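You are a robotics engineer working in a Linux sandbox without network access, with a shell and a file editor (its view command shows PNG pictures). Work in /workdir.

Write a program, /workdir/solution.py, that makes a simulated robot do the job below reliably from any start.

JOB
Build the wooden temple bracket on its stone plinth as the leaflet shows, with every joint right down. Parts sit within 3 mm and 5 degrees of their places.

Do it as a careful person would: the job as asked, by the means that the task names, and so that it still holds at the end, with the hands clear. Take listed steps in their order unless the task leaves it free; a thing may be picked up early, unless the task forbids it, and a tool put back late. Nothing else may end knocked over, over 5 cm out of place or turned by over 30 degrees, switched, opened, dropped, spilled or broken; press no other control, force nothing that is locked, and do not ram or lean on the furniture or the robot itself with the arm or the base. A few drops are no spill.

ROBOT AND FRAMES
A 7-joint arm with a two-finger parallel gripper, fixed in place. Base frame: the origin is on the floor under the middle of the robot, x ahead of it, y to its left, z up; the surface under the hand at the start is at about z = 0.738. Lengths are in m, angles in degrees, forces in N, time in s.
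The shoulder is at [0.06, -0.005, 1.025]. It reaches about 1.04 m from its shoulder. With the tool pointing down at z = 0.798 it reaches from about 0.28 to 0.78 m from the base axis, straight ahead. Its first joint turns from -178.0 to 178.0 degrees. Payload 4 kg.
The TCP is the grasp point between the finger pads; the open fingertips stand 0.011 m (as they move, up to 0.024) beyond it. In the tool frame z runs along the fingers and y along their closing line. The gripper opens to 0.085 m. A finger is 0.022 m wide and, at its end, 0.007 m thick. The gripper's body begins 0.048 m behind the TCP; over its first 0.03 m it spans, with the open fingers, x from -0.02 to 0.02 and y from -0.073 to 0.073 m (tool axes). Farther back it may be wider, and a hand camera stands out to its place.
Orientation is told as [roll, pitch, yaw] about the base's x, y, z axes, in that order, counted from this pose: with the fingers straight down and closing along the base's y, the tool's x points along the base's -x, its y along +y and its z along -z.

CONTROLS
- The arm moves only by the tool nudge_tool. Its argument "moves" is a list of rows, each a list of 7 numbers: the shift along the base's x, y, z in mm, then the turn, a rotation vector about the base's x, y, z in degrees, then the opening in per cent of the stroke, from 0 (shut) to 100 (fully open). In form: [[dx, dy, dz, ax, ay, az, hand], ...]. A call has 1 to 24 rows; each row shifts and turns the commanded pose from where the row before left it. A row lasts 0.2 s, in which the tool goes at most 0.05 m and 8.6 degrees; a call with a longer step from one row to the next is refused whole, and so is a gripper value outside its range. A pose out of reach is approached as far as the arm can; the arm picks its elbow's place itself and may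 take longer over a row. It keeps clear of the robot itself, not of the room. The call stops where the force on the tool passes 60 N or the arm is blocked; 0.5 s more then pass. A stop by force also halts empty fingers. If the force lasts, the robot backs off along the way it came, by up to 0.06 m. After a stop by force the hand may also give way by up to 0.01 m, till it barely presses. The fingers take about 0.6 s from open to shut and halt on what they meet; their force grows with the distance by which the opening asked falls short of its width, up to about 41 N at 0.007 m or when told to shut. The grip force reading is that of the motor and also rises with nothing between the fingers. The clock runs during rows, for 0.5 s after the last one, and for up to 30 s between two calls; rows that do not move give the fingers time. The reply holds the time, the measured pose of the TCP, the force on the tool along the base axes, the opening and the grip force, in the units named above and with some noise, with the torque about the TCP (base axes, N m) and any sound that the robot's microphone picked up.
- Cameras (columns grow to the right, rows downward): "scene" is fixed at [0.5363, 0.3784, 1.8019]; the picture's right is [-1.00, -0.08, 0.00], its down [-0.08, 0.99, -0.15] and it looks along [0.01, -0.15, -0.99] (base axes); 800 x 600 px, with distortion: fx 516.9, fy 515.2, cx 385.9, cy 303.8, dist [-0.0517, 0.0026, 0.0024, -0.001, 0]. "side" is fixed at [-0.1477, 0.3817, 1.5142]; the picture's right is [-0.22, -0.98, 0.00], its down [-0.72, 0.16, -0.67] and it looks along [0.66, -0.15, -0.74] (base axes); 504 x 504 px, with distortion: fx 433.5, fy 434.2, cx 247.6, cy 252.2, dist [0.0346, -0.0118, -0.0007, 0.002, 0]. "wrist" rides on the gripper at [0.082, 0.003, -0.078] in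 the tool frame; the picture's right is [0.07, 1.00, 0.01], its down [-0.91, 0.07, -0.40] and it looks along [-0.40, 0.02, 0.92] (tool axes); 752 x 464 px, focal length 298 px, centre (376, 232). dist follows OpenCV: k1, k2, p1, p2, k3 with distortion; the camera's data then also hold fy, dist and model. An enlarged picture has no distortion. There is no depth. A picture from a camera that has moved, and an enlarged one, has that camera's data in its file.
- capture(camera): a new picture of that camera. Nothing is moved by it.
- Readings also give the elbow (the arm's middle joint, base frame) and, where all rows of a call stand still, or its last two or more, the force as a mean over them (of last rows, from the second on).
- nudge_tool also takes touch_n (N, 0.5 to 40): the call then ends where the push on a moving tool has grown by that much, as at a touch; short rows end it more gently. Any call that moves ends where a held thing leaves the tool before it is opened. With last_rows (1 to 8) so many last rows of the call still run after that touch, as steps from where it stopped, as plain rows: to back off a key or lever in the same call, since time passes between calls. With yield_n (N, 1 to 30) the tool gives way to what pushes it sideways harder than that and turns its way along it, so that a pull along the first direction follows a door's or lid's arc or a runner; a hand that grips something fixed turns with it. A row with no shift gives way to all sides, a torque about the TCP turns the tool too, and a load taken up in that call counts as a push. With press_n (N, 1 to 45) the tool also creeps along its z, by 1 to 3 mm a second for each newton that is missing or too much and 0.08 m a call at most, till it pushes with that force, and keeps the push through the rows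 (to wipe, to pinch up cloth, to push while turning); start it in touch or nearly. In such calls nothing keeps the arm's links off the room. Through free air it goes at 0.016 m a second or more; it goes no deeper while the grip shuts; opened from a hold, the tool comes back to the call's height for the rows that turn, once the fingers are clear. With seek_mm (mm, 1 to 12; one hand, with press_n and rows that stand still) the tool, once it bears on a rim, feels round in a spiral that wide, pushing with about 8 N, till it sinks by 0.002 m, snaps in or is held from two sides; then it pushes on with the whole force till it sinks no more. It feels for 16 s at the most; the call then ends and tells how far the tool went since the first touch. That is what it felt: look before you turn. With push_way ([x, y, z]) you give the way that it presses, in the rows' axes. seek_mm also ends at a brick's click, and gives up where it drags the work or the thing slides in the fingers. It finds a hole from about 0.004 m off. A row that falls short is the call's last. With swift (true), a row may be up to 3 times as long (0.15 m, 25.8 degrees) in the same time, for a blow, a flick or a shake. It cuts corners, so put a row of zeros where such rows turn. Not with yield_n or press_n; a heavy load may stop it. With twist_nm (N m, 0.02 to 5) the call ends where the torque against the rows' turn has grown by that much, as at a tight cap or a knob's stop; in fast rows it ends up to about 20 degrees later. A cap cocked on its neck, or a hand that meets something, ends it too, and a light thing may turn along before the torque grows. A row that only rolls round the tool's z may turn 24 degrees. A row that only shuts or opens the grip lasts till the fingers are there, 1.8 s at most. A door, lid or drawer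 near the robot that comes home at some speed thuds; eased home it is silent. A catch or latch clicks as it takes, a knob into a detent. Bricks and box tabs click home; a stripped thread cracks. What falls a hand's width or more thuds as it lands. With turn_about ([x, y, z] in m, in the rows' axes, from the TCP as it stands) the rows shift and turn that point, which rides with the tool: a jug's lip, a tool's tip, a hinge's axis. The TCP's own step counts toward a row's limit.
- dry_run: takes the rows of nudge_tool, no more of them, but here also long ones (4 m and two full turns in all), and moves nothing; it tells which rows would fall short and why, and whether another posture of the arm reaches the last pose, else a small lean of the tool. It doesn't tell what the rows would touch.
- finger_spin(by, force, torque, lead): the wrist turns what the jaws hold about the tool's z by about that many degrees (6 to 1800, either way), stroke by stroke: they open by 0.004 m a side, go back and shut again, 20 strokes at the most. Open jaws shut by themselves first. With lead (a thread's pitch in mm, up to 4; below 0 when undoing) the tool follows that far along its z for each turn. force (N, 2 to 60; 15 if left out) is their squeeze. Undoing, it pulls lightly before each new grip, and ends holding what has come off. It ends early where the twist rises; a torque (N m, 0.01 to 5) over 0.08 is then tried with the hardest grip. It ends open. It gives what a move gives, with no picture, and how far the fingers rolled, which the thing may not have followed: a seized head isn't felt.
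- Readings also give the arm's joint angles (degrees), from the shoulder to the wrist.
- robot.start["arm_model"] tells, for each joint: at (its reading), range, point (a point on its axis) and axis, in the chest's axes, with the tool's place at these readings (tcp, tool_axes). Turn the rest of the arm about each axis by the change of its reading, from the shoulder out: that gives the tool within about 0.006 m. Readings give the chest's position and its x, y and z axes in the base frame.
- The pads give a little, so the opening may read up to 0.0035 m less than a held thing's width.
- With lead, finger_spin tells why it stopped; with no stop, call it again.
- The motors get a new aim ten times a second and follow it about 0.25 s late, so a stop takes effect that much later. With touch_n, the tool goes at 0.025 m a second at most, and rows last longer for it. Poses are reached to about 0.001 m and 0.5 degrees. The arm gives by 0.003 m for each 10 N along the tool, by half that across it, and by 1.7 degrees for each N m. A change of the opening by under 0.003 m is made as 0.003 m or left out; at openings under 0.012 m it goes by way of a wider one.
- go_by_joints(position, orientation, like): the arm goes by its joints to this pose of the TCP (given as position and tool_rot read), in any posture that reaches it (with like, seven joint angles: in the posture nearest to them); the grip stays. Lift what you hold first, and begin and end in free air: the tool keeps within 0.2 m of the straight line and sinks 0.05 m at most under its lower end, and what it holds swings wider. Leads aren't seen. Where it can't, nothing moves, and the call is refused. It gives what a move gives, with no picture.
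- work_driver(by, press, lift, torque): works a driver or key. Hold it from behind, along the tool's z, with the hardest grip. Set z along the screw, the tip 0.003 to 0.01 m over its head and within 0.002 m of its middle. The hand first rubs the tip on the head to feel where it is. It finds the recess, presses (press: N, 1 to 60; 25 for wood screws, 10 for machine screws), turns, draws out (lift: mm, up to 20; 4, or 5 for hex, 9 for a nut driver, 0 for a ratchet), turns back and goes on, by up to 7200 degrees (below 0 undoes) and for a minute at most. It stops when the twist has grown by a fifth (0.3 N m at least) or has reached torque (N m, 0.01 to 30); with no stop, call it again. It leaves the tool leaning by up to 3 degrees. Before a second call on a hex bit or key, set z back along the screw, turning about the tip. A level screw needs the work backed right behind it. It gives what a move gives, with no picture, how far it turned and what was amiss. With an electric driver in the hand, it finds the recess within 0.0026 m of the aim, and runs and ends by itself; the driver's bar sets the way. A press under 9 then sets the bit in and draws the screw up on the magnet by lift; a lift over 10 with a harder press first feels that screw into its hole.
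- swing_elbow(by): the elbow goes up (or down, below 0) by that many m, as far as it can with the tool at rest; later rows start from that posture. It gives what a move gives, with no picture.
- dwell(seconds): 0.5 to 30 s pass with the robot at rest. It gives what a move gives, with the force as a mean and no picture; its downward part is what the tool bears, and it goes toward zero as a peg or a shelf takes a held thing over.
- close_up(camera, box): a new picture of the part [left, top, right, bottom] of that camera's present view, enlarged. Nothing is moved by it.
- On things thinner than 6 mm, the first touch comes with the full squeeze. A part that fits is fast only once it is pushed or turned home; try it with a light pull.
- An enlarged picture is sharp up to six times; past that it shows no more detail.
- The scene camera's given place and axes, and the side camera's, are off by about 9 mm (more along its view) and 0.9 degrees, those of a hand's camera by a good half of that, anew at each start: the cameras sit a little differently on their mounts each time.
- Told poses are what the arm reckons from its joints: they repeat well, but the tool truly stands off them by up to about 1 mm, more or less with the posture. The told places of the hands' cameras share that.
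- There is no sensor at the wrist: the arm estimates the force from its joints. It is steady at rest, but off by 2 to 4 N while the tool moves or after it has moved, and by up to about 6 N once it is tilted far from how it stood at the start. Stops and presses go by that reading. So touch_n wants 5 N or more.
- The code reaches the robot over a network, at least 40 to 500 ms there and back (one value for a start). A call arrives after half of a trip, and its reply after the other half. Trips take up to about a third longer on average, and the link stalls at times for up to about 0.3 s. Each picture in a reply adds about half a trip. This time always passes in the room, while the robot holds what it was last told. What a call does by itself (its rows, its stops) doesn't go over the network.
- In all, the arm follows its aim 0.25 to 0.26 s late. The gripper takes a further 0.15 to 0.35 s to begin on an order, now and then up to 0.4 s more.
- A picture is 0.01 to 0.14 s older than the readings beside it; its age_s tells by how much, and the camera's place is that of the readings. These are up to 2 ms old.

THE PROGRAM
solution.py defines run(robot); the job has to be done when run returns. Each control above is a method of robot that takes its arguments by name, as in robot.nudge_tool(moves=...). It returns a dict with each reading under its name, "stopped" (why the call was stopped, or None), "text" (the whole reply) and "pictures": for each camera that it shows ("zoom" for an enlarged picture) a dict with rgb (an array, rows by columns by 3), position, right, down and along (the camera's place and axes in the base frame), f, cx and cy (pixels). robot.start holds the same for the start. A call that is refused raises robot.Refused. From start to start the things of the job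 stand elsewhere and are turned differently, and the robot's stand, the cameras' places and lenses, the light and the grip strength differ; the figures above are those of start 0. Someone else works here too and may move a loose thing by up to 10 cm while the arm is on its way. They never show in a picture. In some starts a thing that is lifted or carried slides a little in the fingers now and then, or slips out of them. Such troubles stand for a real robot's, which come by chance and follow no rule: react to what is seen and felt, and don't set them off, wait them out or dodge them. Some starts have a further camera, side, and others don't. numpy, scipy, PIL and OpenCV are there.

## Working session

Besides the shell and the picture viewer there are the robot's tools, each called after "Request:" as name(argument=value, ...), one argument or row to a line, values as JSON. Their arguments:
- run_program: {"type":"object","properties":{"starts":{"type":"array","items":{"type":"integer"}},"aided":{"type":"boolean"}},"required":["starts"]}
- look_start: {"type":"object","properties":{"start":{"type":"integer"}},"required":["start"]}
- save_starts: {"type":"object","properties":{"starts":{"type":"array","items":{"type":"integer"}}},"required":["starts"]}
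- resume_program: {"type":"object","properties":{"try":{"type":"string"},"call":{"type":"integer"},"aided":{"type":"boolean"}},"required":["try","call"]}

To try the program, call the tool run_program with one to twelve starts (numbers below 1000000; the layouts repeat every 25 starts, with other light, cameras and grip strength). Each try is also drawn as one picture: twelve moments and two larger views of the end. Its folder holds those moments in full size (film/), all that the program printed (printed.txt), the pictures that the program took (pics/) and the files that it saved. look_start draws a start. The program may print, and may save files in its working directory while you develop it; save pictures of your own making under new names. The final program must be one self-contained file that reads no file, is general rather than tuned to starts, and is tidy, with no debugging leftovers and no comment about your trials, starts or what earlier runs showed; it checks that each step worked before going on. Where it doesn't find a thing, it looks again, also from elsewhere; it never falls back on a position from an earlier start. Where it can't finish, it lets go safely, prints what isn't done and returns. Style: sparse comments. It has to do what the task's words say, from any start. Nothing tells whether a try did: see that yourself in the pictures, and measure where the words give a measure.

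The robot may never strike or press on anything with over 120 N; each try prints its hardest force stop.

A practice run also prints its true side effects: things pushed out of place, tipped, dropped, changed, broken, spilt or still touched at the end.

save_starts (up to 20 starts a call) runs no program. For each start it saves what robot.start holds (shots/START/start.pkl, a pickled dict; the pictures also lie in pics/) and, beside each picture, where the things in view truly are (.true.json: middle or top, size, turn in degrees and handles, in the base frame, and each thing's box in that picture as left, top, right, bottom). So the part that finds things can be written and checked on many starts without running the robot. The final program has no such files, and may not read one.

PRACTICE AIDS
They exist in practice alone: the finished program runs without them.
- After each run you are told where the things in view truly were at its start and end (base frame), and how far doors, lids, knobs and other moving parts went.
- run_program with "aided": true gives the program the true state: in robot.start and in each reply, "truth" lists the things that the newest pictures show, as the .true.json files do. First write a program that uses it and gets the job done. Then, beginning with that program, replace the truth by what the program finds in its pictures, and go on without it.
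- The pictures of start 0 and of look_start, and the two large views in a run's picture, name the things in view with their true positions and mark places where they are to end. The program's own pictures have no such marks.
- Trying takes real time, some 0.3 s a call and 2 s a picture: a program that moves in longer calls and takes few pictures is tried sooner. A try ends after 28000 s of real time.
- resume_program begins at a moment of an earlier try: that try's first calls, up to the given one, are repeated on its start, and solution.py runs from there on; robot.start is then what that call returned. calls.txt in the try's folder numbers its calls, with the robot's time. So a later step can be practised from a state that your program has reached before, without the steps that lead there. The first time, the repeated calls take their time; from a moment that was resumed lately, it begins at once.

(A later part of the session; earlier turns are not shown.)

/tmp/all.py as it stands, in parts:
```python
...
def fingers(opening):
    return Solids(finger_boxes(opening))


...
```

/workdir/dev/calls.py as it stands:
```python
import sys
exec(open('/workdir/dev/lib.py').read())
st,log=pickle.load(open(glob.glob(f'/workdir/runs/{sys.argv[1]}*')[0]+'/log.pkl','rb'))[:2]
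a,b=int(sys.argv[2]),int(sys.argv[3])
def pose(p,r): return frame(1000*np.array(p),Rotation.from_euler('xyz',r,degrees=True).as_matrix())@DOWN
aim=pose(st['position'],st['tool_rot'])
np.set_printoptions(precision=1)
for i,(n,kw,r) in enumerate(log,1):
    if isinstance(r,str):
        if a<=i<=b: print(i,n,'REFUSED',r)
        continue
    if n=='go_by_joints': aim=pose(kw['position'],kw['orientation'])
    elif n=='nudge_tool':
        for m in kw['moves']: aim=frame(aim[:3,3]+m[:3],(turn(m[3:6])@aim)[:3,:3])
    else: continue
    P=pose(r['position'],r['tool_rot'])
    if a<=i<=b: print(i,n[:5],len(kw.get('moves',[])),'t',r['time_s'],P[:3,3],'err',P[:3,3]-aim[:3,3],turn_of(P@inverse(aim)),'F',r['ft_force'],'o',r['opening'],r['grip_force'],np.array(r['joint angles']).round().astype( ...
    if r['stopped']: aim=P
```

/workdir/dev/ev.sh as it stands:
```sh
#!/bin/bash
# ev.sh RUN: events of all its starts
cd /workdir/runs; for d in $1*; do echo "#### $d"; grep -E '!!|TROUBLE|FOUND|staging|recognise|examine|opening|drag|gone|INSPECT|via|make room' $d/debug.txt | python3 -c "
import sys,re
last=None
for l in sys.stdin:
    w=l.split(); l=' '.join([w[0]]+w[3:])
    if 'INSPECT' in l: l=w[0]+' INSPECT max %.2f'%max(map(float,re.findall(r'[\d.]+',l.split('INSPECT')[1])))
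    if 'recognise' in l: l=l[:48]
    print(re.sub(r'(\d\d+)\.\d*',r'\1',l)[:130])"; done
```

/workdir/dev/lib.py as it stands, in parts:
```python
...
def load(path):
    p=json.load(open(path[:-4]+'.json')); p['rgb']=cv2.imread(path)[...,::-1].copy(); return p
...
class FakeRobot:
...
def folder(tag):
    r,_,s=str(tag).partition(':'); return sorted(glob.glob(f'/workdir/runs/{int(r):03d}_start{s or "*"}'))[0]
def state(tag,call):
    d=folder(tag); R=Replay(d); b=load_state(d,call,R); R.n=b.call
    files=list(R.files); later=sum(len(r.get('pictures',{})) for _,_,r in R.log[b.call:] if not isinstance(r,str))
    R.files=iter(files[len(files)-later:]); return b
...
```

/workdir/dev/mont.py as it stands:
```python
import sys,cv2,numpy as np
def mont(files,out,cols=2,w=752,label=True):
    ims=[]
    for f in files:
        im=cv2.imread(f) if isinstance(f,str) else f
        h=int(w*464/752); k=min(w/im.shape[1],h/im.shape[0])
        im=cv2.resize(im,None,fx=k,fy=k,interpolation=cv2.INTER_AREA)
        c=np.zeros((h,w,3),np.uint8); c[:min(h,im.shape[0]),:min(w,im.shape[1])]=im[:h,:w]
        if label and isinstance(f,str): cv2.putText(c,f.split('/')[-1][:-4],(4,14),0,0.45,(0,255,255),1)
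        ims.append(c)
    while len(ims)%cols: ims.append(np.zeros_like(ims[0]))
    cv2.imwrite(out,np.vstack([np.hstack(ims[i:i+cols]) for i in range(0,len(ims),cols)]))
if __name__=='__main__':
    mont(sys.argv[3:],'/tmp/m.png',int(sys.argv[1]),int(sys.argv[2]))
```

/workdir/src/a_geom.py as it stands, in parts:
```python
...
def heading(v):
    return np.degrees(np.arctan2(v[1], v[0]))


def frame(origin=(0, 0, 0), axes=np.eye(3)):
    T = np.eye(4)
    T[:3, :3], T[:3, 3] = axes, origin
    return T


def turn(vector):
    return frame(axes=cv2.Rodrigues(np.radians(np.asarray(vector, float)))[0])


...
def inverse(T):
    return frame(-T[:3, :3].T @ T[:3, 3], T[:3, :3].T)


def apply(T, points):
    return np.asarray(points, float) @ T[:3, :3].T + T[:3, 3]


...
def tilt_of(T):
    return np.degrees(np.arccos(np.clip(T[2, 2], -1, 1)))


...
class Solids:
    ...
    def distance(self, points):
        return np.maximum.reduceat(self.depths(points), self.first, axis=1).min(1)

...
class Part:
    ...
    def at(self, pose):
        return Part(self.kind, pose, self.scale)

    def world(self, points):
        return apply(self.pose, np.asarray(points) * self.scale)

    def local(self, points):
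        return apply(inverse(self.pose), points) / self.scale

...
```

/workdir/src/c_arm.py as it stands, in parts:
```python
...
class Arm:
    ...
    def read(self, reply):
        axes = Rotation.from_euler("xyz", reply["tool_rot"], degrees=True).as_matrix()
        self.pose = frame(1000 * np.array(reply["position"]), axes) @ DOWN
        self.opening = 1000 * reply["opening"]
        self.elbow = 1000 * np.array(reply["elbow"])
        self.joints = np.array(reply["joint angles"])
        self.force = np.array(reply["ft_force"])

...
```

```bash
cd /workdir; dev/ev.sh 026
```

```text
#### 026_start25
53 === make room small cross block
53 === staging small cross block [598 154 747] 0.00 ([665 181 747] 0.00 7 15 45 [-0.39 0.59 0.71])
54 !! elbow [ 82 70 71 82 -21 60 -80] [542 242 858]
55 !! out of reach, approached as far as the arm can: row 1
55 !! elbow [ 58 51 16 81 34 64 -123] [542 242 858]
67 === make room green beam
67 === staging green beam [491 378 747] 0.00 ([385 281 747] 0.00 4.50 12 15 [0. 0. 1.])
261 TROUBLE the long green arm can't be seated as it is held
262 opening 17 17 [583 309 950]
400 !! heard: thud
401 TROUBLE the tower is not as it was
402 opening 17 17 [582 403 975]
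416 TROUBLE unseat blue beam 0.18
416 examine [498 361 918] (blue beam)
437 recognise 1811 ((0.90 61) (0.65 86) (0.54 92
437 FOUND blue beam [527 407 830] 0.90 61 55
437 TROUBLE no blue beam can be got at
437 examine [527 407 830] (blue beam)
458 recognise 1798 ((0.90 61) (0.65 86) (0.62 11
458 FOUND blue beam [527 407 830 ] 0.90 61 55
458 TROUBLE no blue beam can be got at
458 examine [527 407 830 ] (blue beam)
479 recognise 1799 ((0.90 61) (0.59 86) (0.58 91
479 FOUND blue beam [527 407 829] 0.90 61 55
479 TROUBLE no blue beam can be got at
479 examine [527 407 829] (blue beam)
501 recognise 1798 ((0.89 61) (0.63 119) (0.60 8
501 FOUND blue beam [526 406 830] 0.89 61 55
501 TROUBLE no blue beam can be got at
501 examine [526 406 830] (blue beam)
522 recognise 1812 ((0.89 61) (0.60 86) (0.56 91
522 FOUND blue beam [527 406 830] 0.89 61 55
522 TROUBLE no blue beam can be got at
522 examine [527 406 830] (blue beam)
543 recognise 1790 ((0.90 61) (0.62 119) (0.59 8
543 FOUND blue beam [527 407 830] 0.90 61 55
543 TROUBLE no blue beam can be got at
543 examine [527 407 830] (blue beam)
564 recognise 1802 ((0.91 61) (0.63 119) (0.62 8
564 FOUND blue beam [527 407 830] 0.91 61 55
564 TROUBLE no blue beam can be got at
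564 examine [527 407 830] (blue beam)
586 recognise 1800 ((0.90 61) (0.63 86) (0.63 11
586 FOUND blue beam [527 407 830] 0.90 61 55
586 TROUBLE no blue beam can be got at
586 examine [527 407 830] (blue beam)
607 recognise 1803 ((0.91 61) (0.63 119) (0.61 8
607 FOUND blue beam [527 407 830] 0.91 61 55
607 TROUBLE no blue beam can be got at
607 examine [527 407 830] (blue beam)
628 recognise 1791 ((0.87 61) (0.65 86) (0.56 93
628 FOUND blue beam [527 406 830] 0.87 61 55
628 TROUBLE no blue beam can be got at
628 examine [527 406 830] (blue beam)
649 recognise 1793 ((0.90 61) (0.65 87) (0.54 93
649 FOUND blue beam [527 406 830] 0.90 61 55
649 TROUBLE no blue beam can be got at
649 examine [527 406 830] (blue beam)
671 recognise 1785 ((0.90 61) (0.67 87) (0.53 93
671 FOUND blue beam [526 407 830] 0.90 61 55
671 TROUBLE no blue beam can be got at
671 examine [526 407 830] (blue beam)
692 recognise 1800 ((0.90 61) (0.60 86) (0.58 91
692 FOUND blue beam [527 407 830] 0.90 61 55
692 TROUBLE no blue beam can be got at
692 examine [527 407 830] (blue beam)
714 recognise 1783 ((0.90 61) (0.66 86) (0.52 92
714 FOUND blue beam [527 407 830 ] 0.90 61 55
714 INSPECT max 1.55
#### 026_start27
56 examine [633 353 743] (short green arm grooved block)
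78 recognise 2506 ((0.89 1) (0.89 1) (0.53 177) 
78 FOUND grooved block [633 353 743] 0.89 0.94 0.77
78 recognise 2021 ((0.88 1) (0.69 179) (0.60 179
78 FOUND grooved block [692 322 743] 0.88 0.58 0.59
92 recognise 2589 ((0.92 0) (0.92 0) (0.60 179) 
92 FOUND grooved block [798 152 743] 0.92 0.30 0.55
92 recognise 2239 ((0.93 0) (0.60 174) (0.54 174
92 FOUND grooved block [742 108 743 ] 0.93 0.20 0.41
92 examine [692 322 743] (short green arm)
114 examine [172 474 748] (short green arm)
128 recognise 3018 ((0.92 0) (0.14 73) (0.13 107
128 FOUND short green arm [172 475 748] 0.92 0.15 0.09
128 === make room green beam
128 === staging green beam [389 470 743] 0.00 ([333 396 743] 0.00 7 12 15 [0. 0. 1.])
464 TROUBLE the hand was stopped on its way
465 opening 0.00 17 [313 411 913]
465 examine [333 396 889] (green beam)
488 recognise 2175 ((0.85 90) (0.59 172) (0.54 6
488 FOUND green beam [349 444 742] 0.85 89 0.13
488 === staging green beam [349 444 742] 90 ([273 456 742] 90 7 12 15 [-0.22 0.14 0.97])
501 examine [273 456 742] (green beam)
516 recognise 2083 ((0.90 90) (0.56 175) (0.53 8
516 FOUND green beam [273 456 742] 0.90 90 0.19
516 === staging green beam [273 456 742] 90 ([273 456 746] 50 7 6.00 0.00 [0. 0. 1.])
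529 examine [273 456 746] (green beam)
544 recognise 2465 ((0.87 1) (0.58 83) (0.49 89)
544 FOUND green beam [269 464 743] 0.87 0.62 0.32
551 TROUBLE the hand was stopped on its way
552 opening 0.00 17 [291 475 781]
552 examine [269 464 757 ] (green beam)
567 recognise 2461 ((0.84 1) (0.55 83) (0.49 89)
567 FOUND green beam [270 464 743] 0.84 0.79 0.27
617 INSPECT max 2.25
#### 026_start28
421 INSPECT max 0.82
#### 026_start30
393 TROUBLE the hand was stopped on its way
394 opening 0.00 19 [262 521 879]
394 examine [289 516 856] (green beam)
409 recognise 2908 ((0.84 180) (0.65 0) (0.56 95
409 FOUND green beam [255 558 760] 0.84 179 0.55
409 === staging green beam [255 558 759] 180 ([257 537 763] 140 7 6.00 0.00 [0. 0. 1.])
425 examine [257 537 763] (green beam)
441 recognise 2903 ((0.87 180) (0.64 0) (0.55 83
441 FOUND green beam [253 546 759 ] 0.87 179 0.19
441 === staging green beam [253 546 759] 180 ([257 537 763] 140 7 6.00 0.00 [0. 0. 1.])
455 examine [257 537 763] (green beam)
471 recognise 3073 ((0.89 90) (0.64 5) (0.54 90)
471 FOUND green beam [248 545 758] 0.89 90 0.57
471 === staging green beam [248 545 758 ] 90 ([257 537 763] 50 7 6.00 0.00 [0. 0. 1.])
484 examine [257 537 763] (green beam)
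499 recognise 2937 ((0.84 91) (0.60 6) (0.50 178
499 FOUND green beam [264 532 759] 0.84 90 0.84
499 === staging green beam [264 532 758 ] 90 ([257 517 763] 50 7 6.00 0.00 [0. 0. 1.])
512 examine [257 517 763] (green beam)
527 recognise 2902 ((0.84 91) (0.61 5) (0.51 89)
527 FOUND green beam [260 516 758 ] 0.84 90 0.59
527 === staging green beam [260 516 758 ] 90 ([257 517 763] 50 7 6.00 0.00 [0. 0. 1.])
534 TROUBLE the hand was stopped on its way
535 opening 0.00 21 [268 549 826]
535 examine [259 516 800] (green beam)
550 recognise 2940 ((0.88 90) (0.51 89) (0.49 17
550 FOUND green beam [268 524 758 ] 0.88 90 0.54
550 === staging green beam [268 524 758 ] 90 ([277 517 763] 50 7 6.00 0.00 [0. 0. 1.])
563 examine [277 517 763] (green beam)
578 recognise 2897 ((0.86 1) (0.54 87) (0.45 179
578 FOUND green beam [266 524 759] 0.86 0.66 0.53
603 INSPECT max 2.00
#### 026_start31
243 TROUBLE retry long green arm
334 === staging blue beam [466 487 750 ] 0.00 ([424 197 750 ] 0.00 7 9.86 15 [0. 0. 1.])
349 !! elbow [ 73 81 80 79 -37 96 -109] [413 172 809]
350 !! out of reach, approached as far as the arm can: row 1
350 !! elbow [ 51 58 20 78 5.4 84 -149] [414 172 808]
368 !! elbow [ 34 74 -70 55 55 93 132] [350 485 811]
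369 !! out of reach, approached as far as the arm can: row 1
369 !! elbow [ 52 58 -9.5 56 3.1 78 158] [350 485 811]
371 TROUBLE the blue beam is not where it was
371 examine [369 500 750 ] (blue beam)
386 recognise 2166 ((0.81 0) (0.56 179) (0.52 96
386 FOUND blue beam [327 554 751] 0.81 0.21 0.70
461 INSPECT max 1.57
#### 026_start32
147 TROUBLE the grooved block is not where it was
147 examine [734 251 741 ] (grooved block)
170 recognise 2616 ((0.89 1) (0.89 1) (0.68 172)
170 FOUND grooved block [811 237 741] 0.89 1.13 0.53
412 TROUBLE unseat green beam 0.94
412 TROUBLE unseat blue beam 0.93
412 === staging green beam [696 290 909] 2.69 ([621 74 741 ] 0.00 7 12 15 [0. 0. 1.])
432 === staging blue beam [646 388 909] 6.50 ([301 554 741 ] 0.00 7 9.49 15 [0. 0. 1.])
439 TROUBLE the fingers missed the blue beam
447 examine [647 388 909] (blue beam)
472 recognise 822 ((0.79 1) (0.56 84) (0.56 179)
472 FOUND blue beam [646 388 908] 0.79 1.06 167
472 === staging blue beam [646 388 908] 1.06 ([301 554 741 ] 0.00 7 9.49 15 [0. 0. 1.])
536 !! heard: thud
537 !! elbow [ 26 73 -67 60 53 90 135] [400 433 800]
538 !! out of reach, approached as far as the arm can: row 1
538 !! elbow [ 46 57 -6.7 61 1.7 75 164] [400 434 801]
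554 TROUBLE the green beam does not sit right
562 INSPECT max 3.05
#### 026_start34
76 examine [ 748 -263 750] (long green arm)
91 recognise 5187 ((0.29 178) (0.12 89) (0.11 81
91 recognise 5187 ((0.30 163) (0.29 178) (0.22 1
91 examine [337 305 750] (long green arm)
113 recognise 3779 ((0.95 0) (0.18 74) (0.16 106
113 FOUND long green arm [335 304 752] 0.95 0.21 0.45
185 !! elbow [-37 63 -68 96 48 72 111] [469 18 806]
186 !! out of reach, approached as far as the arm can: row 1
186 !! elbow [ -2.6 40 -0.9 98 -6.5 54 160] [469 18 807 ]
468 INSPECT max 1.04
#### 026_start36
61 === make room blue beam
61 === staging blue beam [359 466 751] 0.00 None
61 === make room blue beam
61 === staging blue beam [359 466 751] 0.00 None
70 TROUBLE the tower is not as it was
71 opening 37 37 [577 198 858]
91 TROUBLE the column is not where it was
91 examine [465 355 772] (column)
114 recognise 8413 ((0.84 90) (0.84 90) (0.80 90
114 FOUND column [502 325 761] 0.84 89 1.46
133 === make room blue beam
133 === staging blue beam [359 466 751] 0.00 None
133 === make room blue beam
133 === staging blue beam [359 466 751] 0.00 None
358 !! elbow [ 1.3 57 -66 106 45 65 111 ] [315 253 809]
359 !! out of reach, approached as far as the arm can: row 1
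359 !! elbow [ 31 37 -12 107 1.4 49 154] [314 254 810 ]
395 === staging green beam [323 499 751] 0.00 ([405 395 751] 0.00 1.80 13 15 [0. 0. 1.])
408 === drag blue beam [359 466 751] (20 [-31 -16 0. ])
412 examine [359 466 751] (blue beam)
420 gone blue beam 0.51 686
427 recognise 2143 ((0.90 1) (0.67 83) (0.63 96)
427 FOUND blue beam [330 452 751 ] 0.90 0.50 0.45
427 recognise 1476 ((0.94 1) (0.65 179) (0.64 94
427 FOUND blue beam [450 363 751] 0.94 1.01 0.71
427 === staging blue beam [450 363 751] 0.00 None
443 === staging blue beam [450 363 751] 0.00 None
443 === drag blue beam [450 363 751] None
443 TROUBLE no blue beam can be got at
443 examine [450 363 751] (blue beam)
466 recognise 2319 ((0.90 0) (0.64 180) (0.63 83
466 FOUND blue beam [450 363 751] 0.90 0.43 0.61
466 === staging blue beam [450 363 751] 0.00 None
466 === drag blue beam [450 363 751] None
466 TROUBLE no blue beam can be got at
466 examine [450 363 751] (blue beam)
487 recognise 2318 ((0.91 0) (0.65 180) (0.64 83
487 FOUND blue beam [450 363 751] 0.91 0.41 0.63
487 === staging blue beam [450 363 751] 0.00 None
487 === drag blue beam [450 363 751] None
487 TROUBLE no blue beam can be got at
487 examine [450 363 751] (blue beam)
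509 recognise 2352 ((0.91 0) (0.64 180) (0.64 83
509 FOUND blue beam [450 363 751] 0.91 0.49 0.57
509 === staging blue beam [450 363 751] 0.00 None
509 === drag blue beam [450 363 751] None
509 TROUBLE no blue beam can be got at
509 examine [450 363 751] (blue beam)
530 recognise 2346 ((0.91 0) (0.64 180) (0.63 83
530 FOUND blue beam [450 363 751] 0.91 0.43 0.66
530 === staging blue beam [450 363 751] 0.00 None
530 === drag blue beam [450 363 751] None
530 TROUBLE no blue beam can be got at
530 examine [450 363 751] (blue beam)
552 recognise 2328 ((0.92 0) (0.66 180) (0.64 83
552 FOUND blue beam [450 363 751] 0.92 0.43 0.72
552 === staging blue beam [450 363 751] 0.00 None
552 === drag blue beam [450 363 751] None
552 TROUBLE no blue beam can be got at
552 examine [450 363 751] (blue beam)
573 recognise 2332 ((0.89 0) (0.63 180) (0.63 83
573 FOUND blue beam [450 363 751] 0.89 0.46 0.77
573 === staging blue beam [450 363 751] 0.00 None
573 === drag blue beam [450 363 751] None
573 TROUBLE no blue beam can be got at
573 examine [450 363 751] (blue beam)
595 recognise 2340 ((0.91 0) (0.64 180) (0.63 83
595 FOUND blue beam [450 363 751] 0.91 0.44 0.69
595 === staging blue beam [450 363 751] 0.00 None
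595 === drag blue beam [450 363 751] None
595 TROUBLE no blue beam can be got at
595 examine [450 363 751] (blue beam)
617 recognise 2323 ((0.91 0) (0.64 180) (0.63 83
617 FOUND blue beam [450 363 751] 0.91 0.40 0.58
617 === staging blue beam [450 363 751] 0.00 None
617 === drag blue beam [450 363 751] None
617 TROUBLE no blue beam can be got at
617 examine [450 363 751] (blue beam)
638 recognise 2337 ((0.91 0) (0.64 180) (0.63 83
638 FOUND blue beam [450 363 751] 0.91 0.38 0.57
638 === staging blue beam [450 363 751] 0.00 None
638 === drag blue beam [450 363 751] None
638 TROUBLE no blue beam can be got at
638 examine [450 363 751] (blue beam)
659 recognise 2359 ((0.91 0) (0.65 180) (0.64 83
659 FOUND blue beam [450 363 751] 0.91 0.46 0.84
659 === staging blue beam [450 363 751] 0.00 None
659 === drag blue beam [450 363 751] None
659 TROUBLE no blue beam can be got at
659 examine [450 363 751] (blue beam)
681 recognise 2343 ((0.90 0) (0.65 180) (0.64 83
681 FOUND blue beam [450 363 751] 0.90 0.44 0.90
681 === staging blue beam [450 363 751] 0.00 None
681 === drag blue beam [450 363 751] None
681 TROUBLE no blue beam can be got at
681 examine [450 363 751] (blue beam)
702 recognise 2316 ((0.91 0) (0.65 180) (0.63 83
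702 FOUND blue beam [450 363 751] 0.91 0.39 0.59
702 === staging blue beam [450 363 751] 0.00 None
702 === drag blue beam [450 363 751] None
702 TROUBLE no blue beam can be got at
702 examine [450 363 751] (blue beam)
723 recognise 2335 ((0.91 0) (0.65 180) (0.63 83
723 FOUND blue beam [450 363 751] 0.91 0.42 0.78
723 === staging blue beam [450 363 751] 0.00 None
723 === drag blue beam [450 363 751] None
723 TROUBLE no blue beam can be got at
723 examine [450 363 751] (blue beam)
745 recognise 2327 ((0.92 0) (0.65 180) (0.64 83
745 FOUND blue beam [450 363 751] 0.92 0.44 0.54
745 INSPECT max 0.73
#### 026_start37
28 !! elbow [103 59 60 106 -19 21 -58] [446 382 833]
29 !! out of reach, approached as far as the arm can: row 1
29 !! elbow [ 80 44 19 105 57 33 -126] [446 382 833]
40 !! elbow [ -71 48 -107 110 59 59 43] [ 515 -8.3 1043 ]
41 !! out of reach, approached as far as the arm can: row 1
41 !! elbow [-55 7.4 -46 111 -18 37 115] [ 515 -7.9 1042]
85 TROUBLE the large cross block is not where it was
85 examine [765 368 759] (large cross block)
108 recognise 16082 ((0.82 1) (0.82 1) (0.54 179
108 FOUND large cross block [858 367 759] 0.82 0.52 0.57
451 INSPECT max 2.24
#### 026_start38
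58 examine [672 66 745] (grooved block)
72 recognise 1216 ((0.64 0) (0.64 0) (0.50 177) 
72 recognise 1216 ((0.64 0) (0.64 0) (0.64 0) (0
80 recognise 690 ((0.77 1) (0.77 1) (0.53 174) (
80 recognise 690 ((0.78 1) (0.78 1) (0.78 1) (0.
80 FOUND grooved block [730 169 746] 0.78 0.97 0.75
87 recognise 1688 ((0.75 0) (0.74 0) (0.50 177) 
87 recognise 1688 ((0.75 0) (0.75 0) (0.75 0) (0
87 FOUND grooved block [821 118 745] 0.75 0.42 0.46
87 examine [822 118 745] (grooved block)
101 !! elbow [-33 80 -64 69 39 20 37] [833 93 808]
102 !! out of reach, approached as far as the arm can: row 1
102 !! elbow [ -7.3 63 0.7 70 -82 39 117] [833 93 808]
103 recognise 2430 ((0.83 0) (0.83 0) (0.60 179)
103 FOUND grooved block [902 165 746] 0.83 0.12 0.45
110 recognise 1151 ((0.65 0) (0.64 0) (0.56 173)
110 recognise 1151 ((0.65 0) (0.64 0) (0.64 0) (
110 examine [730 169 745] (grooved block)
125 recognise 1087 ((0.74 1) (0.74 1) (0.48 173)
125 recognise 1087 ((0.75 1) (0.74 1) (0.74 1) (
125 FOUND grooved block [671 67 746] 0.75 0.66 1.16
125 === make room blue beam
125 === staging blue beam [511 424 745] 0.00 ([351 371 745] 0.00 7 10 15 [0. 0. 1.])
137 === make room blue beam
137 === staging blue beam [760 270 745] 0.00 None
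173 !! elbow [101 60 74 107 -49 61 -63] [330 320 810 ]
174 !! out of reach, approached as far as the arm can: row 1
174 !! elbow [ 72 38 19 106 3.4 42 -113 ] [330 320 810]
416 !! heard: thud
428 TROUBLE the blue beam does not sit right
436 TROUBLE unseat blue beam 0.94
436 === staging blue beam [760 270 745] 0.00 None
436 === drag blue beam [760 270 745] (20 [-32 -12 0. ])
440 examine [760 270 745] (blue beam)
459 !! elbow [-26 76 -80 58 42 65 118] [720 164 886]
460 !! out of reach, approached as far as the arm can: row 1
460 !! elbow [ -4.9 55 -6.3 60 -36 63 160] [720 165 885]
464 recognise 2341 ((0.89 2) (0.62 180) (0.52 84
464 FOUND blue beam [739 261 745] 0.89 1.67 0.54
481 TROUBLE retry blue beam
484 TROUBLE the tower is not as it was
485 opening 18 18 [491 381 983 ]
509 TROUBLE the tower is not as it was
510 opening 18 18 [491 380 981]
532 TROUBLE the tower is not as it was
533 opening 18 18 [491 380 981]
555 TROUBLE the tower is not as it was
556 opening 18 18 [492 379 981]
578 TROUBLE the tower is not as it was
579 opening 18 18 [491 380 981]
601 TROUBLE the tower is not as it was
602 opening 18 18 [492 381 981]
625 TROUBLE the tower is not as it was
626 opening 18 18 [491 380 981]
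649 TROUBLE the tower is not as it was
650 opening 18 18 [491 380 981]
672 TROUBLE the tower is not as it was
673 opening 18 18 [492 380 981]
695 TROUBLE the tower is not as it was
696 opening 18 18 [492 380 981]
719 TROUBLE the tower is not as it was
720 opening 18 18 [491 381 981]
742 TROUBLE the tower is not as it was
743 opening 18 18 [491 380 981]
765 TROUBLE the tower is not as it was
765 INSPECT max 2.15
766 opening 18 18 [492 380 981]
#### 026_start41
56 === make room blue beam
56 === staging blue beam [472 322 746] 0.00 ([429 241 746] 0.00 7 10 15 [0. 0. 1.])
254 TROUBLE the long green arm is not where it was
254 examine [440 362 752] (long green arm)
277 recognise 3569 ((0.93 0) (0.17 71) (0.16 109
277 FOUND long green arm [440 362 752] 0.93 0.31 1.14
430 TROUBLE unseat green beam 0.94
430 TROUBLE unseat blue beam 0.93
430 TROUBLE no blue beam can be got at
430 examine [544 241 934] (blue beam)
451 recognise 876 ((0.29 94) (0.29 20) (0.22 155
451 recognise 876 ((0.31 21) (0.29 94) (0.29 20)
459 examine [609 301 762] (blue beam)
463 via
465 !! elbow [ -51 111 -111 91 60 64 52] [587 119 874]
466 !! elbow [-47 70 -51 91 -27 46 120] [587 118 874]
481 recognise 917 ((0.33 100) (0.32 18) (0.31 16
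481 recognise 917 ((0.43 13) (0.38 168) (0.33 10
488 recognise 1943 ((0.91 6) (0.64 82) (0.61 174
488 FOUND blue beam [543 241 933] 0.91 5.97 198
488 TROUBLE no blue beam can be got at
488 examine [543 241 933] (blue beam)
511 recognise 965 ((0.31 179) (0.25 6) (0.24 95)
511 recognise 965 ((0.40 163) (0.34 82) (0.34 17
518 recognise 940 ((0.33 172) (0.33 6) (0.24 97)
518 recognise 940 ((0.34 175) (0.33 172) (0.33 6
526 examine [609 301 762] (blue beam)
531 !! elbow [-40 86 -72 63 7.2 70 97] [631 118 873]
532 !! out of reach, approached as far as the arm can: row 1
532 !! elbow [-17 66 -4.7 64 -56 87 133] [632 118 874 ]
554 recognise 948 ((0.33 83) (0.33 172) (0.26 20
554 recognise 948 ((0.86 1) (0.35 170) (0.33 83)
554 FOUND blue beam [545 239 932] 0.86 0.50 186
554 TROUBLE no blue beam can be got at
554 examine [545 239 932] (blue beam)
563 gone green beam 0.33 187
577 recognise 974 ((0.37 8) (0.34 174) (0.33 81)
577 recognise 974 ((0.37 8) (0.34 174) (0.33 81)
592 recognise 856 ((0.22 29) (0.21 97) (0.20 84)
592 recognise 856 ((0.23 148) (0.22 29) (0.21 77
600 recognise 122 ((0.16 51) (0.16 89) (0.15 91)
600 recognise 122 ((0.17 102) (0.17 53) (0.17 51
608 examine [608 301 762] (blue beam green beam)
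623 TROUBLE unseat blue beam 0.25
630 recognise 424 ((0.17 139) (0.14 89) (0.13 93
630 recognise 424 ((0.17 139) (0.14 89) (0.14 44
630 examine [669 236 933] (blue beam green beam)
650 recognise 1137 ((0.22 165) (0.17 5))
650 recognise 1137 ((0.22 165) (0.21 156) (0.20 
658 recognise 2246 ((0.75 113) (0.53 29) (0.40 6
658 recognise 2246 ((0.75 113) (0.75 113) (0.54 
658 FOUND blue beam [696 449 749] 0.75 113 9.46
658 recognise 95 ((0.16 110) (0.16 69) (0.15 86)
658 recognise 95 ((0.19 75) (0.17 71) (0.17 103)
664 recognise 101 ()
664 recognise 101 ((0.14 110) (0.13 121) (0.12 1
670 recognise 2895 ((0.36 10) (0.27 69) (0.26 92
670 recognise 2895 ((0.36 10) (0.31 17) (0.28 63
678 recognise 221 ((0.17 85) (0.16 128) (0.15 93
678 recognise 221 ((0.17 64) (0.17 85) (0.16 128
686 recognise 2213 ((0.33 161) (0.26 2) (0.26 73
686 recognise 2213 ((0.38 63) (0.33 161) (0.28 2
686 examine [668 361 933 ] (blue beam green beam)
707 recognise 86 ((0.14 94) (0.13 124) (0.12 48)
707 recognise 86 ((0.16 109) (0.14 94) (0.14 118
714 recognise 65 ()
714 recognise 65 ((0.13 78))
721 recognise 62 ((0.15 83) (0.15 105) (0.14 155
721 recognise 62 ((0.17 123) (0.16 110) (0.16 14
728 recognise 3085 ((0.35 81) (0.33 18) (0.22 16
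728 recognise 3085 ((0.45 24) (0.40 69) (0.35 81
736 recognise 99 ((0.13 114) (0.13 65) (0.11 89)
736 recognise 99 ((0.15 93) (0.15 64) (0.13 114)
742 examine [626 417 750] (blue beam green beam)
765 recognise 1209 ((0.23 33) (0.19 94) (0.18 15
765 recognise 1209 ((0.28 47) (0.24 65) (0.23 33
771 !! elbow [-15 59 -74 58 39 59 -34] [ 728 265 1027]
772 !! out of reach, approached as far as the arm can: row 1
772 !! elbow [ 0. 44 -20 58 -17 55 -3.7] [ 728 265 1028]
773 recognise 61 ()
773 recognise 61 ((0.12 135))
781 recognise 92 ((0.15 89) (0.15 102) (0.15 89)
781 recognise 92 ((0.19 99) (0.16 77) (0.16 93) 
787 recognise 380 ((0.14 65))
787 recognise 380 ((0.15 101) (0.14 111) (0.14 6
796 recognise 3223 ((0.22 7) (0.21 95) (0.21 178
796 recognise 3223 ((0.30 71) (0.27 111) (0.23 1
804 recognise 223 ((0.13 77) (0.11 90))
804 recognise 223 ((0.16 77) (0.14 79) (0.13 100
804 === staging blue beam [696 449 749] 113 None
804 === drag blue beam [696 449 749] None
804 === drag blue beam [696 449 749] None
804 TROUBLE no blue beam can be got at
804 examine [696 449 749] (blue beam green beam)
828 recognise 2083 ((0.62 114) (0.24 67))
828 recognise 2083 ((0.62 114) (0.62 114) (0.48 
837 recognise 964 ((0.15 152) (0.14 26) (0.13 87
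837 recognise 964 ((0.17 33) (0.17 103) (0.16 14
845 recognise 1188 ((0.17 36) (0.17 88) (0.16 98
845 recognise 1188 ((0.24 48) (0.22 104) (0.21 5
851 recognise 3088 ((0.25 105) (0.25 167) (0.18 
851 recognise 3088 ((0.25 105) (0.25 66) (0.25 1
859 recognise 251 ()
859 recognise 251 ((0.20 68) (0.19 46) (0.19 37)
859 examine [608 301 762] (blue beam green beam)
865 !! elbow [-52 88 -79 86 18 49 85 ] [596 118 873]
866 !! out of reach, approached as far as the arm can: row 1
866 !! elbow [-24 58 -9.8 87 -61 72 143] [596 118 874]
883 recognise 462 ()
883 recognise 462 ((0.21 101))
890 recognise 141 ((0.19 38) (0.18 141))
890 recognise 141 ((0.19 38) (0.18 141) (0.17 52
896 recognise 2724 ((0.66 111) (0.44 11) (0.37 6
896 recognise 2724 ((0.66 111) (0.66 111) (0.65 
896 FOUND blue beam [697 450 748] 0.66 111 7.82
896 recognise 731 ((0.17 158) (0.16 88) (0.16 83
896 recognise 731 ((0.19 61) (0.19 82) (0.18 154
901 !! elbow [ 87 67 73 62 -28 68 -128] [525 454 912]
902 !! out of reach, approached as far as the arm can: row 1
902 !! elbow [ 69 53 19 61 24 67 -159] [525 454 913 ]
905 recognise 193 ((0.15 146) (0.13 92))
905 recognise 193 ((0.17 83) (0.16 132) (0.15 14
912 recognise 948 ((0.22 39))
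912 recognise 948 ((0.22 61) (0.22 39) (0.22 76)
918 examine [694 397 750] (blue beam green beam)
930 !! elbow [ -1.2 50 -84 66 61 91 133] [ 563 291 1055]
931 !! out of reach, approached as far as the arm can: row 1
931 !! elbow [ 19 30 -21 67 15 71 158] [ 563 291 1055]
958 recognise 188 ((0.17 90) (0.17 96) (0.15 83)
958 recognise 188 ((0.20 99) (0.19 100) (0.18 10
964 recognise 1050 ()
964 recognise 1050 ()
964 examine [650 453 750] (blue beam green beam)
986 recognise 199 ()
986 recognise 199 ()
994 recognise 725 ((0.17 76))
994 recognise 725 ((0.17 76) (0.15 73) (0.14 108
994 === staging blue beam [697 450 748] 111 None
994 === drag blue beam [697 450 748] None
994 === drag blue beam [697 450 748] None
994 TROUBLE no blue beam can be got at
994 examine [697 450 748] (blue beam green beam)
1017 recognise 1909 ((0.70 111) (0.52 27) (0.34 
1017 recognise 1909 ((0.70 111) (0.70 111) (0.70
1017 FOUND blue beam [697 449 749] 0.70 111 8.31
1017 recognise 72 ((0.12 148) (0.12 97) (0.08 95
1017 recognise 72 ((0.12 148) (0.12 37) (0.12 97
1025 recognise 672 ((0.15 89) (0.15 92))
1025 recognise 672 ((0.18 111) (0.17 96) (0.16 8
1025 examine [608 301 762] (blue beam green beam)
1030 !! elbow [-57 101 -94 98 49 46 56] [573 120 873]
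1031 !! elbow [-38 59 -30 99 -56 53 142] [574 120 873]
1047 recognise 229 ()
1047 recognise 229 ()
1054 recognise 324 ((0.12 129))
1054 recognise 324 ((0.15 116) (0.14 72) (0.12 1
1058 !! elbow [ 96 66 77 81 -37 52 -108] [501 438 894]
1059 !! out of reach, approached as far as the arm can: row 1
1059 !! elbow [ 75 46 23 80 27 48 -155] [501 437 895]
1062 recognise 202 ()
1062 recognise 202 ((0.14 62))
1068 examine [694 397 750] (blue beam green beam)
1080 !! elbow [ -1.2 52 -88 66 64 93 133 ] [ 562 291 1056]
1081 !! out of reach, approached as far as the arm can: row 1
1081 !! elbow [ 17 30 -25 67 17 72 158] [ 562 291 1057 ]
1091 examine [650 453 750] (blue beam green beam)
#### 026_start47
121 TROUBLE retry short green arm
338 TROUBLE the hand was stopped on its way
339 opening 0.00 17 [356 486 847 ]
339 examine [380 491 820 ] (blue beam)
354 recognise 2202 ((0.96 110) (0.61 16) (0.56 7
354 FOUND blue beam [380 495 769] 0.96 109 27
354 === staging blue beam [380 495 769] 109 ([484 448 755] 90 7 12 24 [0. 0. 1.])
361 TROUBLE the fingers missed the blue beam
361 examine [380 494 768] (blue beam)
376 recognise 2221 ((0.95 110) (0.61 16) (0.57 7
376 FOUND blue beam [380 495 769] 0.95 109 27
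376 === staging blue beam [380 495 769] 109 ([484 448 755] 90 7 12 19 [0. 0. 1.])
383 TROUBLE the fingers missed the blue beam
383 examine [380 495 768] (blue beam)
398 recognise 2220 ((0.96 109) (0.62 16) (0.56 7
398 FOUND blue beam [380 495 768] 0.96 109 27
398 === staging blue beam [380 495 768] 109 ([484 448 755] 90 7 12 24 [0. 0. 1.])
410 examine [484 448 755] (blue beam)
433 recognise 2064 ((0.97 90) (0.62 171) (0.56 9
433 FOUND blue beam [485 448 756] 0.97 90 0.46
433 === staging blue beam [485 448 755] 90 ([484 448 760] 50 7 6.00 0.00 [0. 0. 1.])
447 examine [484 448 760] (blue beam)
470 recognise 1984 ((0.95 90) (0.56 174) (0.54 9
470 FOUND blue beam [493 448 755] 0.95 90 0.17
470 === staging blue beam [493 448 755] 90 ([484 448 760] 50 7 6.00 0.00 [0. 0. 1.])
483 examine [484 448 760] (blue beam)
506 recognise 1991 ((0.92 0) (0.69 84) (0.58 180
506 FOUND blue beam [474 451 756] 0.92 0.08 0.30
549 TROUBLE the green beam is not where it was
549 examine [341 494 756 ] (green beam)
565 recognise 2225 ((0.88 0) (0.56 85) (0.49 180
565 FOUND green beam [342 493 757] 0.88 0.35 0.57
615 INSPECT max 0.94
```

```bash
cd /workdir; sed -i "s/grep -E '!!|TROUBLE|FOUND|staging|recognise|examine|opening|drag|gone|INSPECT|via|make room' \$d\/debug.txt/grep -E 'heard|short by|TROUBLE|FOUND|staging|drag|gone|INSPECT|via' \$d\/debug.txt | head -\${2:-14}/" dev/ev.sh; f(){ awk -v a=$2 -v b=$3 '$1>=a && $1<=b {$2="";$3="";print}' runs/026_start$1/debug.txt | grep -v " held " | cut -c1-150; echo; }; f 25 368 401; f 38 402 428
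```

```text
370   sight ([-0.65 0.1 11.8 ] [-0.17 0.38 -0.04]) F [-0.3 -0.2 -0.1]
372   sight ([ 0.32 -0.34 0.14] [0.17 0.02 0.02]) F [-0.4 1.4 0.5]
372   tower [ 0.16 0.12 -0. ] 0.97 (0.00)
375   tower [ 0.78 0.59 -0. ] 0.95 (0.94 0.98)
375   sits blue beam 0.97 162.25 [-0.15 -0.18 -0.74] -0.57
375   SEATED blue beam [-0.34 0.03 -0. ] -0.01
375   === plan blue beam [372.14 512.96 747.39] (7 9.71 15.00 [-32.88 0. 28.56])
378   locate blue beam [0.26 0.01 0.13] 0.94
381   gripped 17.10 17.47 [ 0.5 0.5 -0.2]
384   sight ([-0.04 -0.7 23.22] [ 0.05 -0.12 -0.09]) F [-0.5 0.1 1. ]
384   tower [ 0.27 -0.72 -0. ] 0.95 (0.00)
387   sight ([-0.91 0.07 10.1 ] [-0.29 0.09 -0.09]) F [0.2 0.8 0.6]
389   sight ([ 0.35 -0.27 -0.29] [ 0.04 0.27 -0.12]) F [-0.2 0.8 0.1]
389   tower [ 0.28 -0.18 -0. ] 0.95 (1.00)
392   tower [ 0.33 0. -0. ] 0.93 (0.98 1.00)
392   sits blue beam 0.98 109.50 [-0.06 0.19 -1.47] -1.39
392   SEATED blue beam [0.35 0.17 0. ] -0.00
392   === plan green beam [385.63 281.2 747.39] (1.80 12.62 0.00 [-29.12 -0. 31.17])
394   locate green beam [ 0.59 0.24 -0.59] 0.98
398   gripped 17.50 17.47 [0.1 0.5 0.5]
400   !! heard: thud
401   sight ([ 0.28 0.45 38. ] [ 0.01 -0.78 0.11]) F [1.8 0.3 0.7]
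401   tower [ 0.54 2.69 -0. ] 0.80 (1.00 0.18 0.97)
401   TROUBLE the tower is not as it was

402   sight ([-0.17 -0.07 -0.48] [ 0.32 0.17 -0.14]) F [-1.1 -0.2 2.1]
402   tower [ 0.75 0.27 -0. ] 0.94 (1.00)
405   tower [ 0.02 -0.27 -0. ] 0.90 (0.95 0.82)
405   sits grooved block 0.95 78.00 [-0.09 0.05 -0.05] 0.24
405   SEATED grooved block [ 1.04 -0.09 0. ] -0.21
405   === plan blue beam [351.23 371.39 745.95] (3 10.50 15.00 [-35.39 0. 28.66])
407   locate blue beam [0.71 0.53 0.02] 0.91
410   gripped 18.70 18.91 [-2.4 -1.1 1.5]
414   sight ([-1.04 0.5 24.74] [-0.02 1.39 -0. ]) F [-1.1 -0.8 1.4]
414   tower [ 0.1 -1.23 -0. ] 0.88 (0.00)
416   !! heard: thud
417   sight ([ 0.23 -0.93 10.21] [-0.24 0.63 -0.26]) F [-1.2 -0.7 1.9]
420   sight ([ 0.04 -0.17 10.41] [-0.21 0.46 -0.32]) F [-1.1 -0.3 1.5]
423   sight ([ 0.25 -0.06 11.28] [-0.14 0.13 0.05]) F [-1.2 -0.4 1.9]
425   sight ([-0.1 -0.63 -0.44] [-0.14 0.41 0.1 ]) F [-1.6 0.6 2.8]
425   tower [-0.03 0.64 -0. ] 0.93 (0.59)
428   tower [-0.97 0.68 -0. ] 0.83 (0.74 0.08)
428   TROUBLE the blue beam does not sit right
```

```bash
cd /workdir; python dev/mont.py 3 500 runs/026_start25/v{389,392,401}_tower.jpg runs/026_start38/v{414,425,428}_tower.jpg; python dev/calls.py 026_start25 388 401 | cut -c1-150;  python dev/calls.py 026_start38 411 425 | cut -c1-150
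```

```text
388 nudge 19 t 610.8 [646.7 301.3 945.5] err [-2.4  2.  -4. ] [0.  0.2 0. ] F [-0.2, 0.8, 0.1] o 0.0171 29.8 [ 11  47 -28  60  15  64  25]  
390 nudge 2 t 612.2 [646.7 301.3 945.6] err [-2.4  2.  -3.9] [0.  0.2 0. ] F [-0.2, 0.8, 0.3] o 0.0243 0.1 [ 11  47 -28  60  15  64  25]  
391 nudge 6 t 614.0 [646.5 301.1 977.5] err [-2.6  1.8 -4. ] [0.  0.2 0. ] F [0.8, 2.1, -1.5] o 0.0243 0.0 [ 11  46 -29  57  14  69  26]  
393 nudge 22 t 620.3 [357.1 289.4 805.2] err [-2.9  2.8 -4.2] [-0.3 -0.   0.1] F [-0.8, -0.7, 0.8] o 0.0213 0.2 [ 15  43 -44 110  43  45  82]  
395 nudge 4 t 621.7 [358.1 287.5 788.7] err [-2.8  1.7 -4.4] [-0.4 -0.   0.1] F [0.0, 0.4, 0.7] o 0.0213 0.0 [ 16  45 -42 111  45  43  81]  
396 nudge 2 t 622.7 [357.9 288.5 788.9] err [-3.   2.2 -4.3] [-0.4 -0.1  0.1] F [-0.4, 0.1, 0.3] o 0.0213 0.2 [ 16  45 -42 111  45  43  81]  
397 nudge 6 t 624.5 [358.3 288.7 767.9] err [-2.6  2.3 -4.7] [-0.1  0.1  0.1] F [0.5, 0.6, 0.4] o 0.0213 0.0 [ 17  47 -40 112  47  40  79]  
398 nudge 2 t 625.8 [358.2 288.6 768. ] err [-2.7  2.2 -4.6] [-0.1  0.1  0.1] F [0.1, 0.5, 0.5] o 0.0175 29.8 [ 17  47 -40 112  47  40  79]  
399 nudge 3 t 627.0 [357.9 288.5 782.3] err [-2.9  2.2 -4.5] [0.  0.2 0. ] F [0.0, 1.8, -1.8] o 0.0175 29.3 [ 16  45 -42 111  45  41  80]  
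400 nudge 22 t 632.2 [582.1 403.3 976.1] err [-2.3  1.9 -3.5] [-0.2  0.   0.2] F [1.8, 0.3, 0.7] o 0.0175 30.0 [ 29  59 -42  30  36  97 101]  
411 nudge 2 t 915.7 [325.7 375.1 786.6] err [ 4.9  9.3 -2. ] [-0.  -0.   0.5] F [-0.9, -1.6, 0.3] o 0.0187 31.0 [ 15  61 -58  93  41  60  90]  
412 nudge 24 t 921.6 [491.9 378.6 981.5] err [ 5.1  9.9 -2.2] [0.  0.  0.5] F [-1.1, -1.0, 1.1] o 0.0187 30.9 [ 18  34 -35  81  18  56   5]  
413 nudge 2 t 922.8 [491.8 378.7 981.8] err [ 5.  10.  -1.9] [0.  0.  0.6] F [-1.1, -0.8, 1.4] o 0.0187 30.3 [ 18  34 -35  81  18  57   5]  
415 nudge 1 t 924.5 [493.2 380.1 973. ] err [ 5.6 10.4 -1.8] [-0.   0.3  0.5] F [-1.0, 0.0, 0.1] o 0.0187 30.3 [ 19  35 -35  80  19  58   4]  
416 nudge 2 t 925.7 [492.4 379.9 967.9] err [ 5.  10.3 -1.9] [-0.   0.3  0.5] F [-1.2, -0.7, 1.9] o 0.0187 30.4 [ 19  35 -34  80  19  57   4]  
418 nudge 1 t 927.2 [492.8 379.8 973.9] err [ 5.  10.2 -1.8] [0.1 0.2 0.2] F [-1.6, -2.0, 1.2] o 0.0187 30.5 [ 19  35 -34  79  19  59   4]  
419 nudge 2 t 928.4 [493.1 379.8 968.3] err [ 5.2 10.2 -2.3] [-0.   0.3  0.1] F [-1.1, -0.3, 1.5] o 0.0187 30.7 [ 19  36 -34  79  19  58   4]  
421 nudge 1 t 930.0 [493.  379.9 974.2] err [ 5.  10.2 -2.2] [-0.1  0.4  0.4] F [-2.0, -0.5, 2.0] o 0.0187 30.8 [ 20  36 -34  78  19  60   5]  
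422 nudge 2 t 931.2 [493.  379.6 969.8] err [ 5.   9.9 -1.7] [-0.1  0.4  0.4] F [-1.2, -0.4, 1.9] o 0.0187 30.4 [ 20  36 -34  78  19  60   5]  
424 nudge 20 t 936.5 [492.9 380.3 958.4] err [ 5.3 10.5 -2. ] [0.1 0.3 0.4] F [-1.6, 0.6, 2.8] o 0.0187 30.8 [ 20  36 -34  80  20  58   4]  
```

View /tmp/m.png

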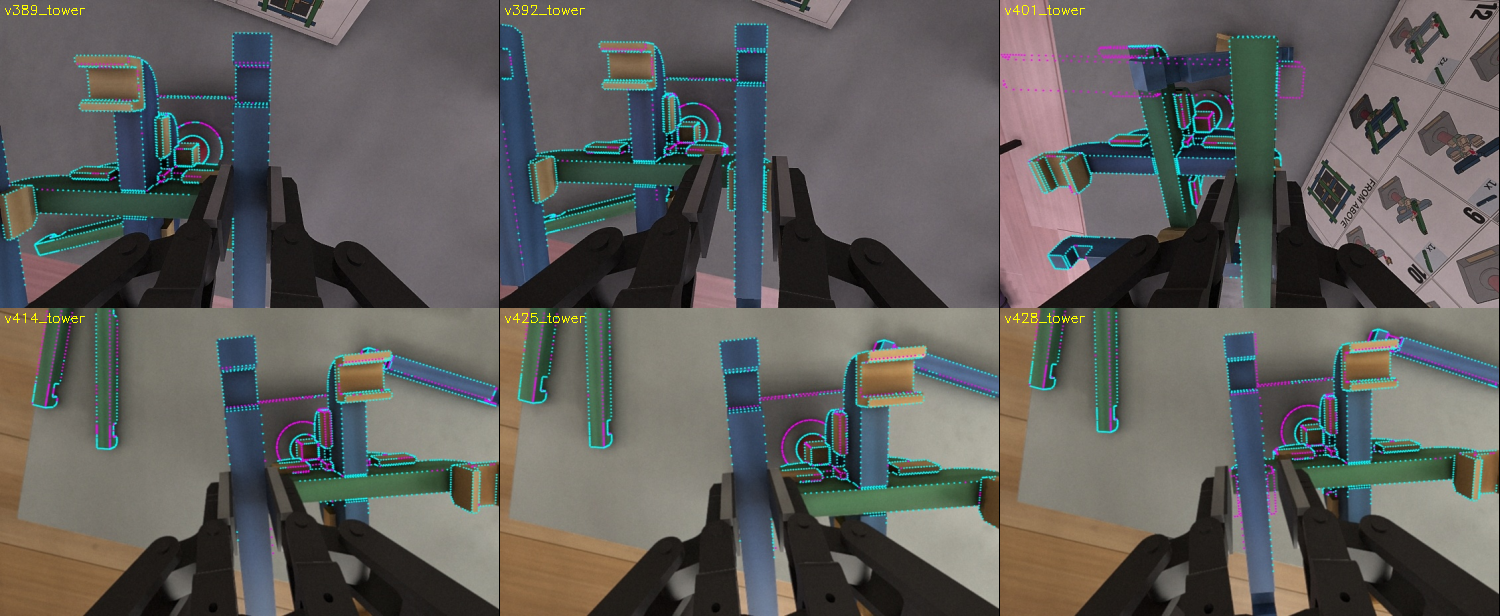

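```bash
cd /workdir; cat > dev/clear.py <<'E'
import sys
exec(open('/workdir/dev/lib.py').read())
def path(tag,a,z):
    st,log,states=pickle.load(open(folder(tag)+'/log.pkl','rb')); arm=Arm(FakeRobot(st))
    k=a-2
    while log[k][0]!='nudge_tool': k-=1
    arm.read(log[k][2]); P=[arm.pose]
    for n,kw,r in log[a-1:z]:
        for m in kw.get('moves',[]): P.append(frame(P[-1][:3,3]+m[:3],(turn(m[3:6])@P[-1])[:3,:3]))
    return P,arm
if __name__=='__main__':
  for tag,s,g,a,z,kind,c in [('26:25',392,399,400,400,'green beam',[385,281,747]),('26:38',405,411,412,413,'blue beam',[351,371,745])]:
    b=state(tag,s); part=min(b.loose,key=lambda p:np.linalg.norm(p.centre-c))
    hold=inverse(path(tag,g,g)[0][0])@part.pose
    P,arm=path(tag,a,z)
    for i,T in enumerate(P):
        L=part.at(T@hold)
        d=[(L.shape.distance(L.local(p.world(p.shape.skin))).min(),k) for k,p in enumerate(b.tower)]
        pts=np.vstack([p.world(p.shape.skin) for p in b.tower])
        print(i,T[:3,3].round(),round(heading(T[:,0])),round(180-tilt_of(T)),'load %.1f %d'%min(d),'fingers %.1f'%fingers(18).distance(apply(inverse(T),pts)).min(),'housing %.1f'%arm.housing.distance(apply(inverse(T),pts)).min())
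E
python dev/clear.py
```

```text
0 [358. 288. 782.] 166 0 load 22.1 0 fingers 59.2 housing 23.2
1 [358. 288. 817.] 166 0 load 26.0 0 fingers 59.3 housing 23.3
2 [358. 288. 852.] 166 0 load 32.4 7 fingers 59.4 housing 23.4
3 [358. 288. 887.] 166 0 load 24.3 13 fingers 59.5 housing 41.7
4 [358. 288. 922.] 166 0 load -1.3 16 fingers 59.7 housing 76.6
5 [358. 288. 957.] 166 0 load -1.6 16 fingers 60.2 housing 111.5
6 [374. 297. 971.] 164 0 load 12.6 16 fingers 55.0 housing 125.3
7 [390. 305. 983.] 163 0 load 25.0 16 fingers 42.6 housing 137.3
8 [406. 313. 985.] 162 0 load 28.1 16 fingers 33.0 housing 140.1
9 [422. 321. 985.] 161 0 load 28.0 16 fingers 32.9 housing 139.7
10 [438. 330. 985.] 160 0 load 28.0 16 fingers 32.9 housing 139.7
11 [454. 338. 985.] 159 0 load 28.0 16 fingers 33.0 housing 132.8
12 [470. 346. 985.] 157 0 load 28.0 16 fingers 32.9 housing 132.7
13 [486. 354. 985.] 156 0 load 28.0 16 fingers 33.0 housing 132.6
14 [502. 362. 985.] 155 0 load 28.0 16 fingers 33.0 housing 132.6
15 [518. 371. 985.] 154 0 load 27.9 16 fingers 33.0 housing 132.6
16 [534. 379. 985.] 153 0 load 28.0 16 fingers 33.1 housing 132.6
17 [550. 387. 985.] 151 0 load 27.9 16 fingers 33.1 housing 132.6
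18 [566. 395. 985.] 150 0 load 27.9 16 fingers 33.1 housing 132.6
19 [582. 404. 982.] 149 0 load 24.8 16 fingers 30.4 housing 129.6
20 [582. 404. 975.] 149 0 load 17.3 16 fingers 30.4 housing 122.4
21 [582. 404. 975.] 149 0 load 17.3 16 fingers 30.4 housing 122.4
22 [582. 404. 975.] 149 0 load 17.3 16 fingers 30.4 housing 122.4
0 [326. 375. 787.] 172 15 load 21.3 0 fingers 74.3 housing 37.5
1 [326. 375. 822.] 172 15 load 30.0 0 fingers 79.9 housing 43.9
2 [326. 375. 857.] 172 15 load 32.6 8 fingers 89.1 housing 53.1
3 [326. 375. 893.] 172 15 load 8.8 11 fingers 98.3 housing 62.3
4 [326. 375. 928.] 172 15 load -2.0 11 fingers 107.5 housing 71.5
5 [326. 375. 963.] 172 15 load -1.8 14 fingers 116.7 housing 81.7
6 [336. 375. 975.] 165 15 load 9.0 14 fingers 110.2 housing 92.7
7 [346. 375. 987.] 158 15 load 20.5 14 fingers 102.5 housing 101.5
8 [357. 376. 990.] 151 15 load 23.4 14 fingers 91.7 housing 108.4
9 [360. 376. 960.] 149 15 load 17.8 14 fingers 79.8 housing 80.3
10 [364. 376. 929.] 146 15 load 19.9 14 fingers 66.9 housing 55.8
11 [367. 376. 899.] 144 15 load 24.1 8 fingers 53.7 housing 30.5
12 [378. 376. 911.] 137 15 load 24.6 7 fingers 42.3 housing 39.3
13 [388. 376. 923.] 130 15 load 19.0 7 fingers 34.4 housing 53.6
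14 [398. 376. 936.] 123 15 load 16.5 13 fingers 27.4 housing 68.5
15 [409. 377. 948.] 116 15 load 14.0 13 fingers 27.5 housing 83.1
16 [419. 377. 960.] 108 15 load 15.5 13 fingers 21.6 housing 85.1
17 [429. 377. 972.] 101 15 load 11.4 14 fingers 17.6 housing 89.0
18 [440. 377. 984.] 94 15 load 17.7 14 fingers 24.0 housing 98.9
19 [450. 377. 990.] 87 15 load 23.5 14 fingers 29.0 housing 104.0
20 [461. 377. 990.] 80 15 load 23.5 14 fingers 28.9 housing 104.0
21 [471. 378. 990.] 73 15 load 23.5 14 fingers 29.0 housing 105.5
22 [481. 378. 990.] 66 15 load 23.5 14 fingers 28.9 housing 107.4
23 [492. 378. 987.] 59 15 load 20.6 14 fingers 26.8 housing 106.3
24 [492. 378. 982.] 59 15 load 15.2 14 fingers 21.9 housing 100.8
25 [492. 378. 982.] 59 15 load 15.2 14 fingers 21.9 housing 100.8
26 [492. 378. 982.] 59 15 load 15.2 14 fingers 21.9 housing 100.8
```

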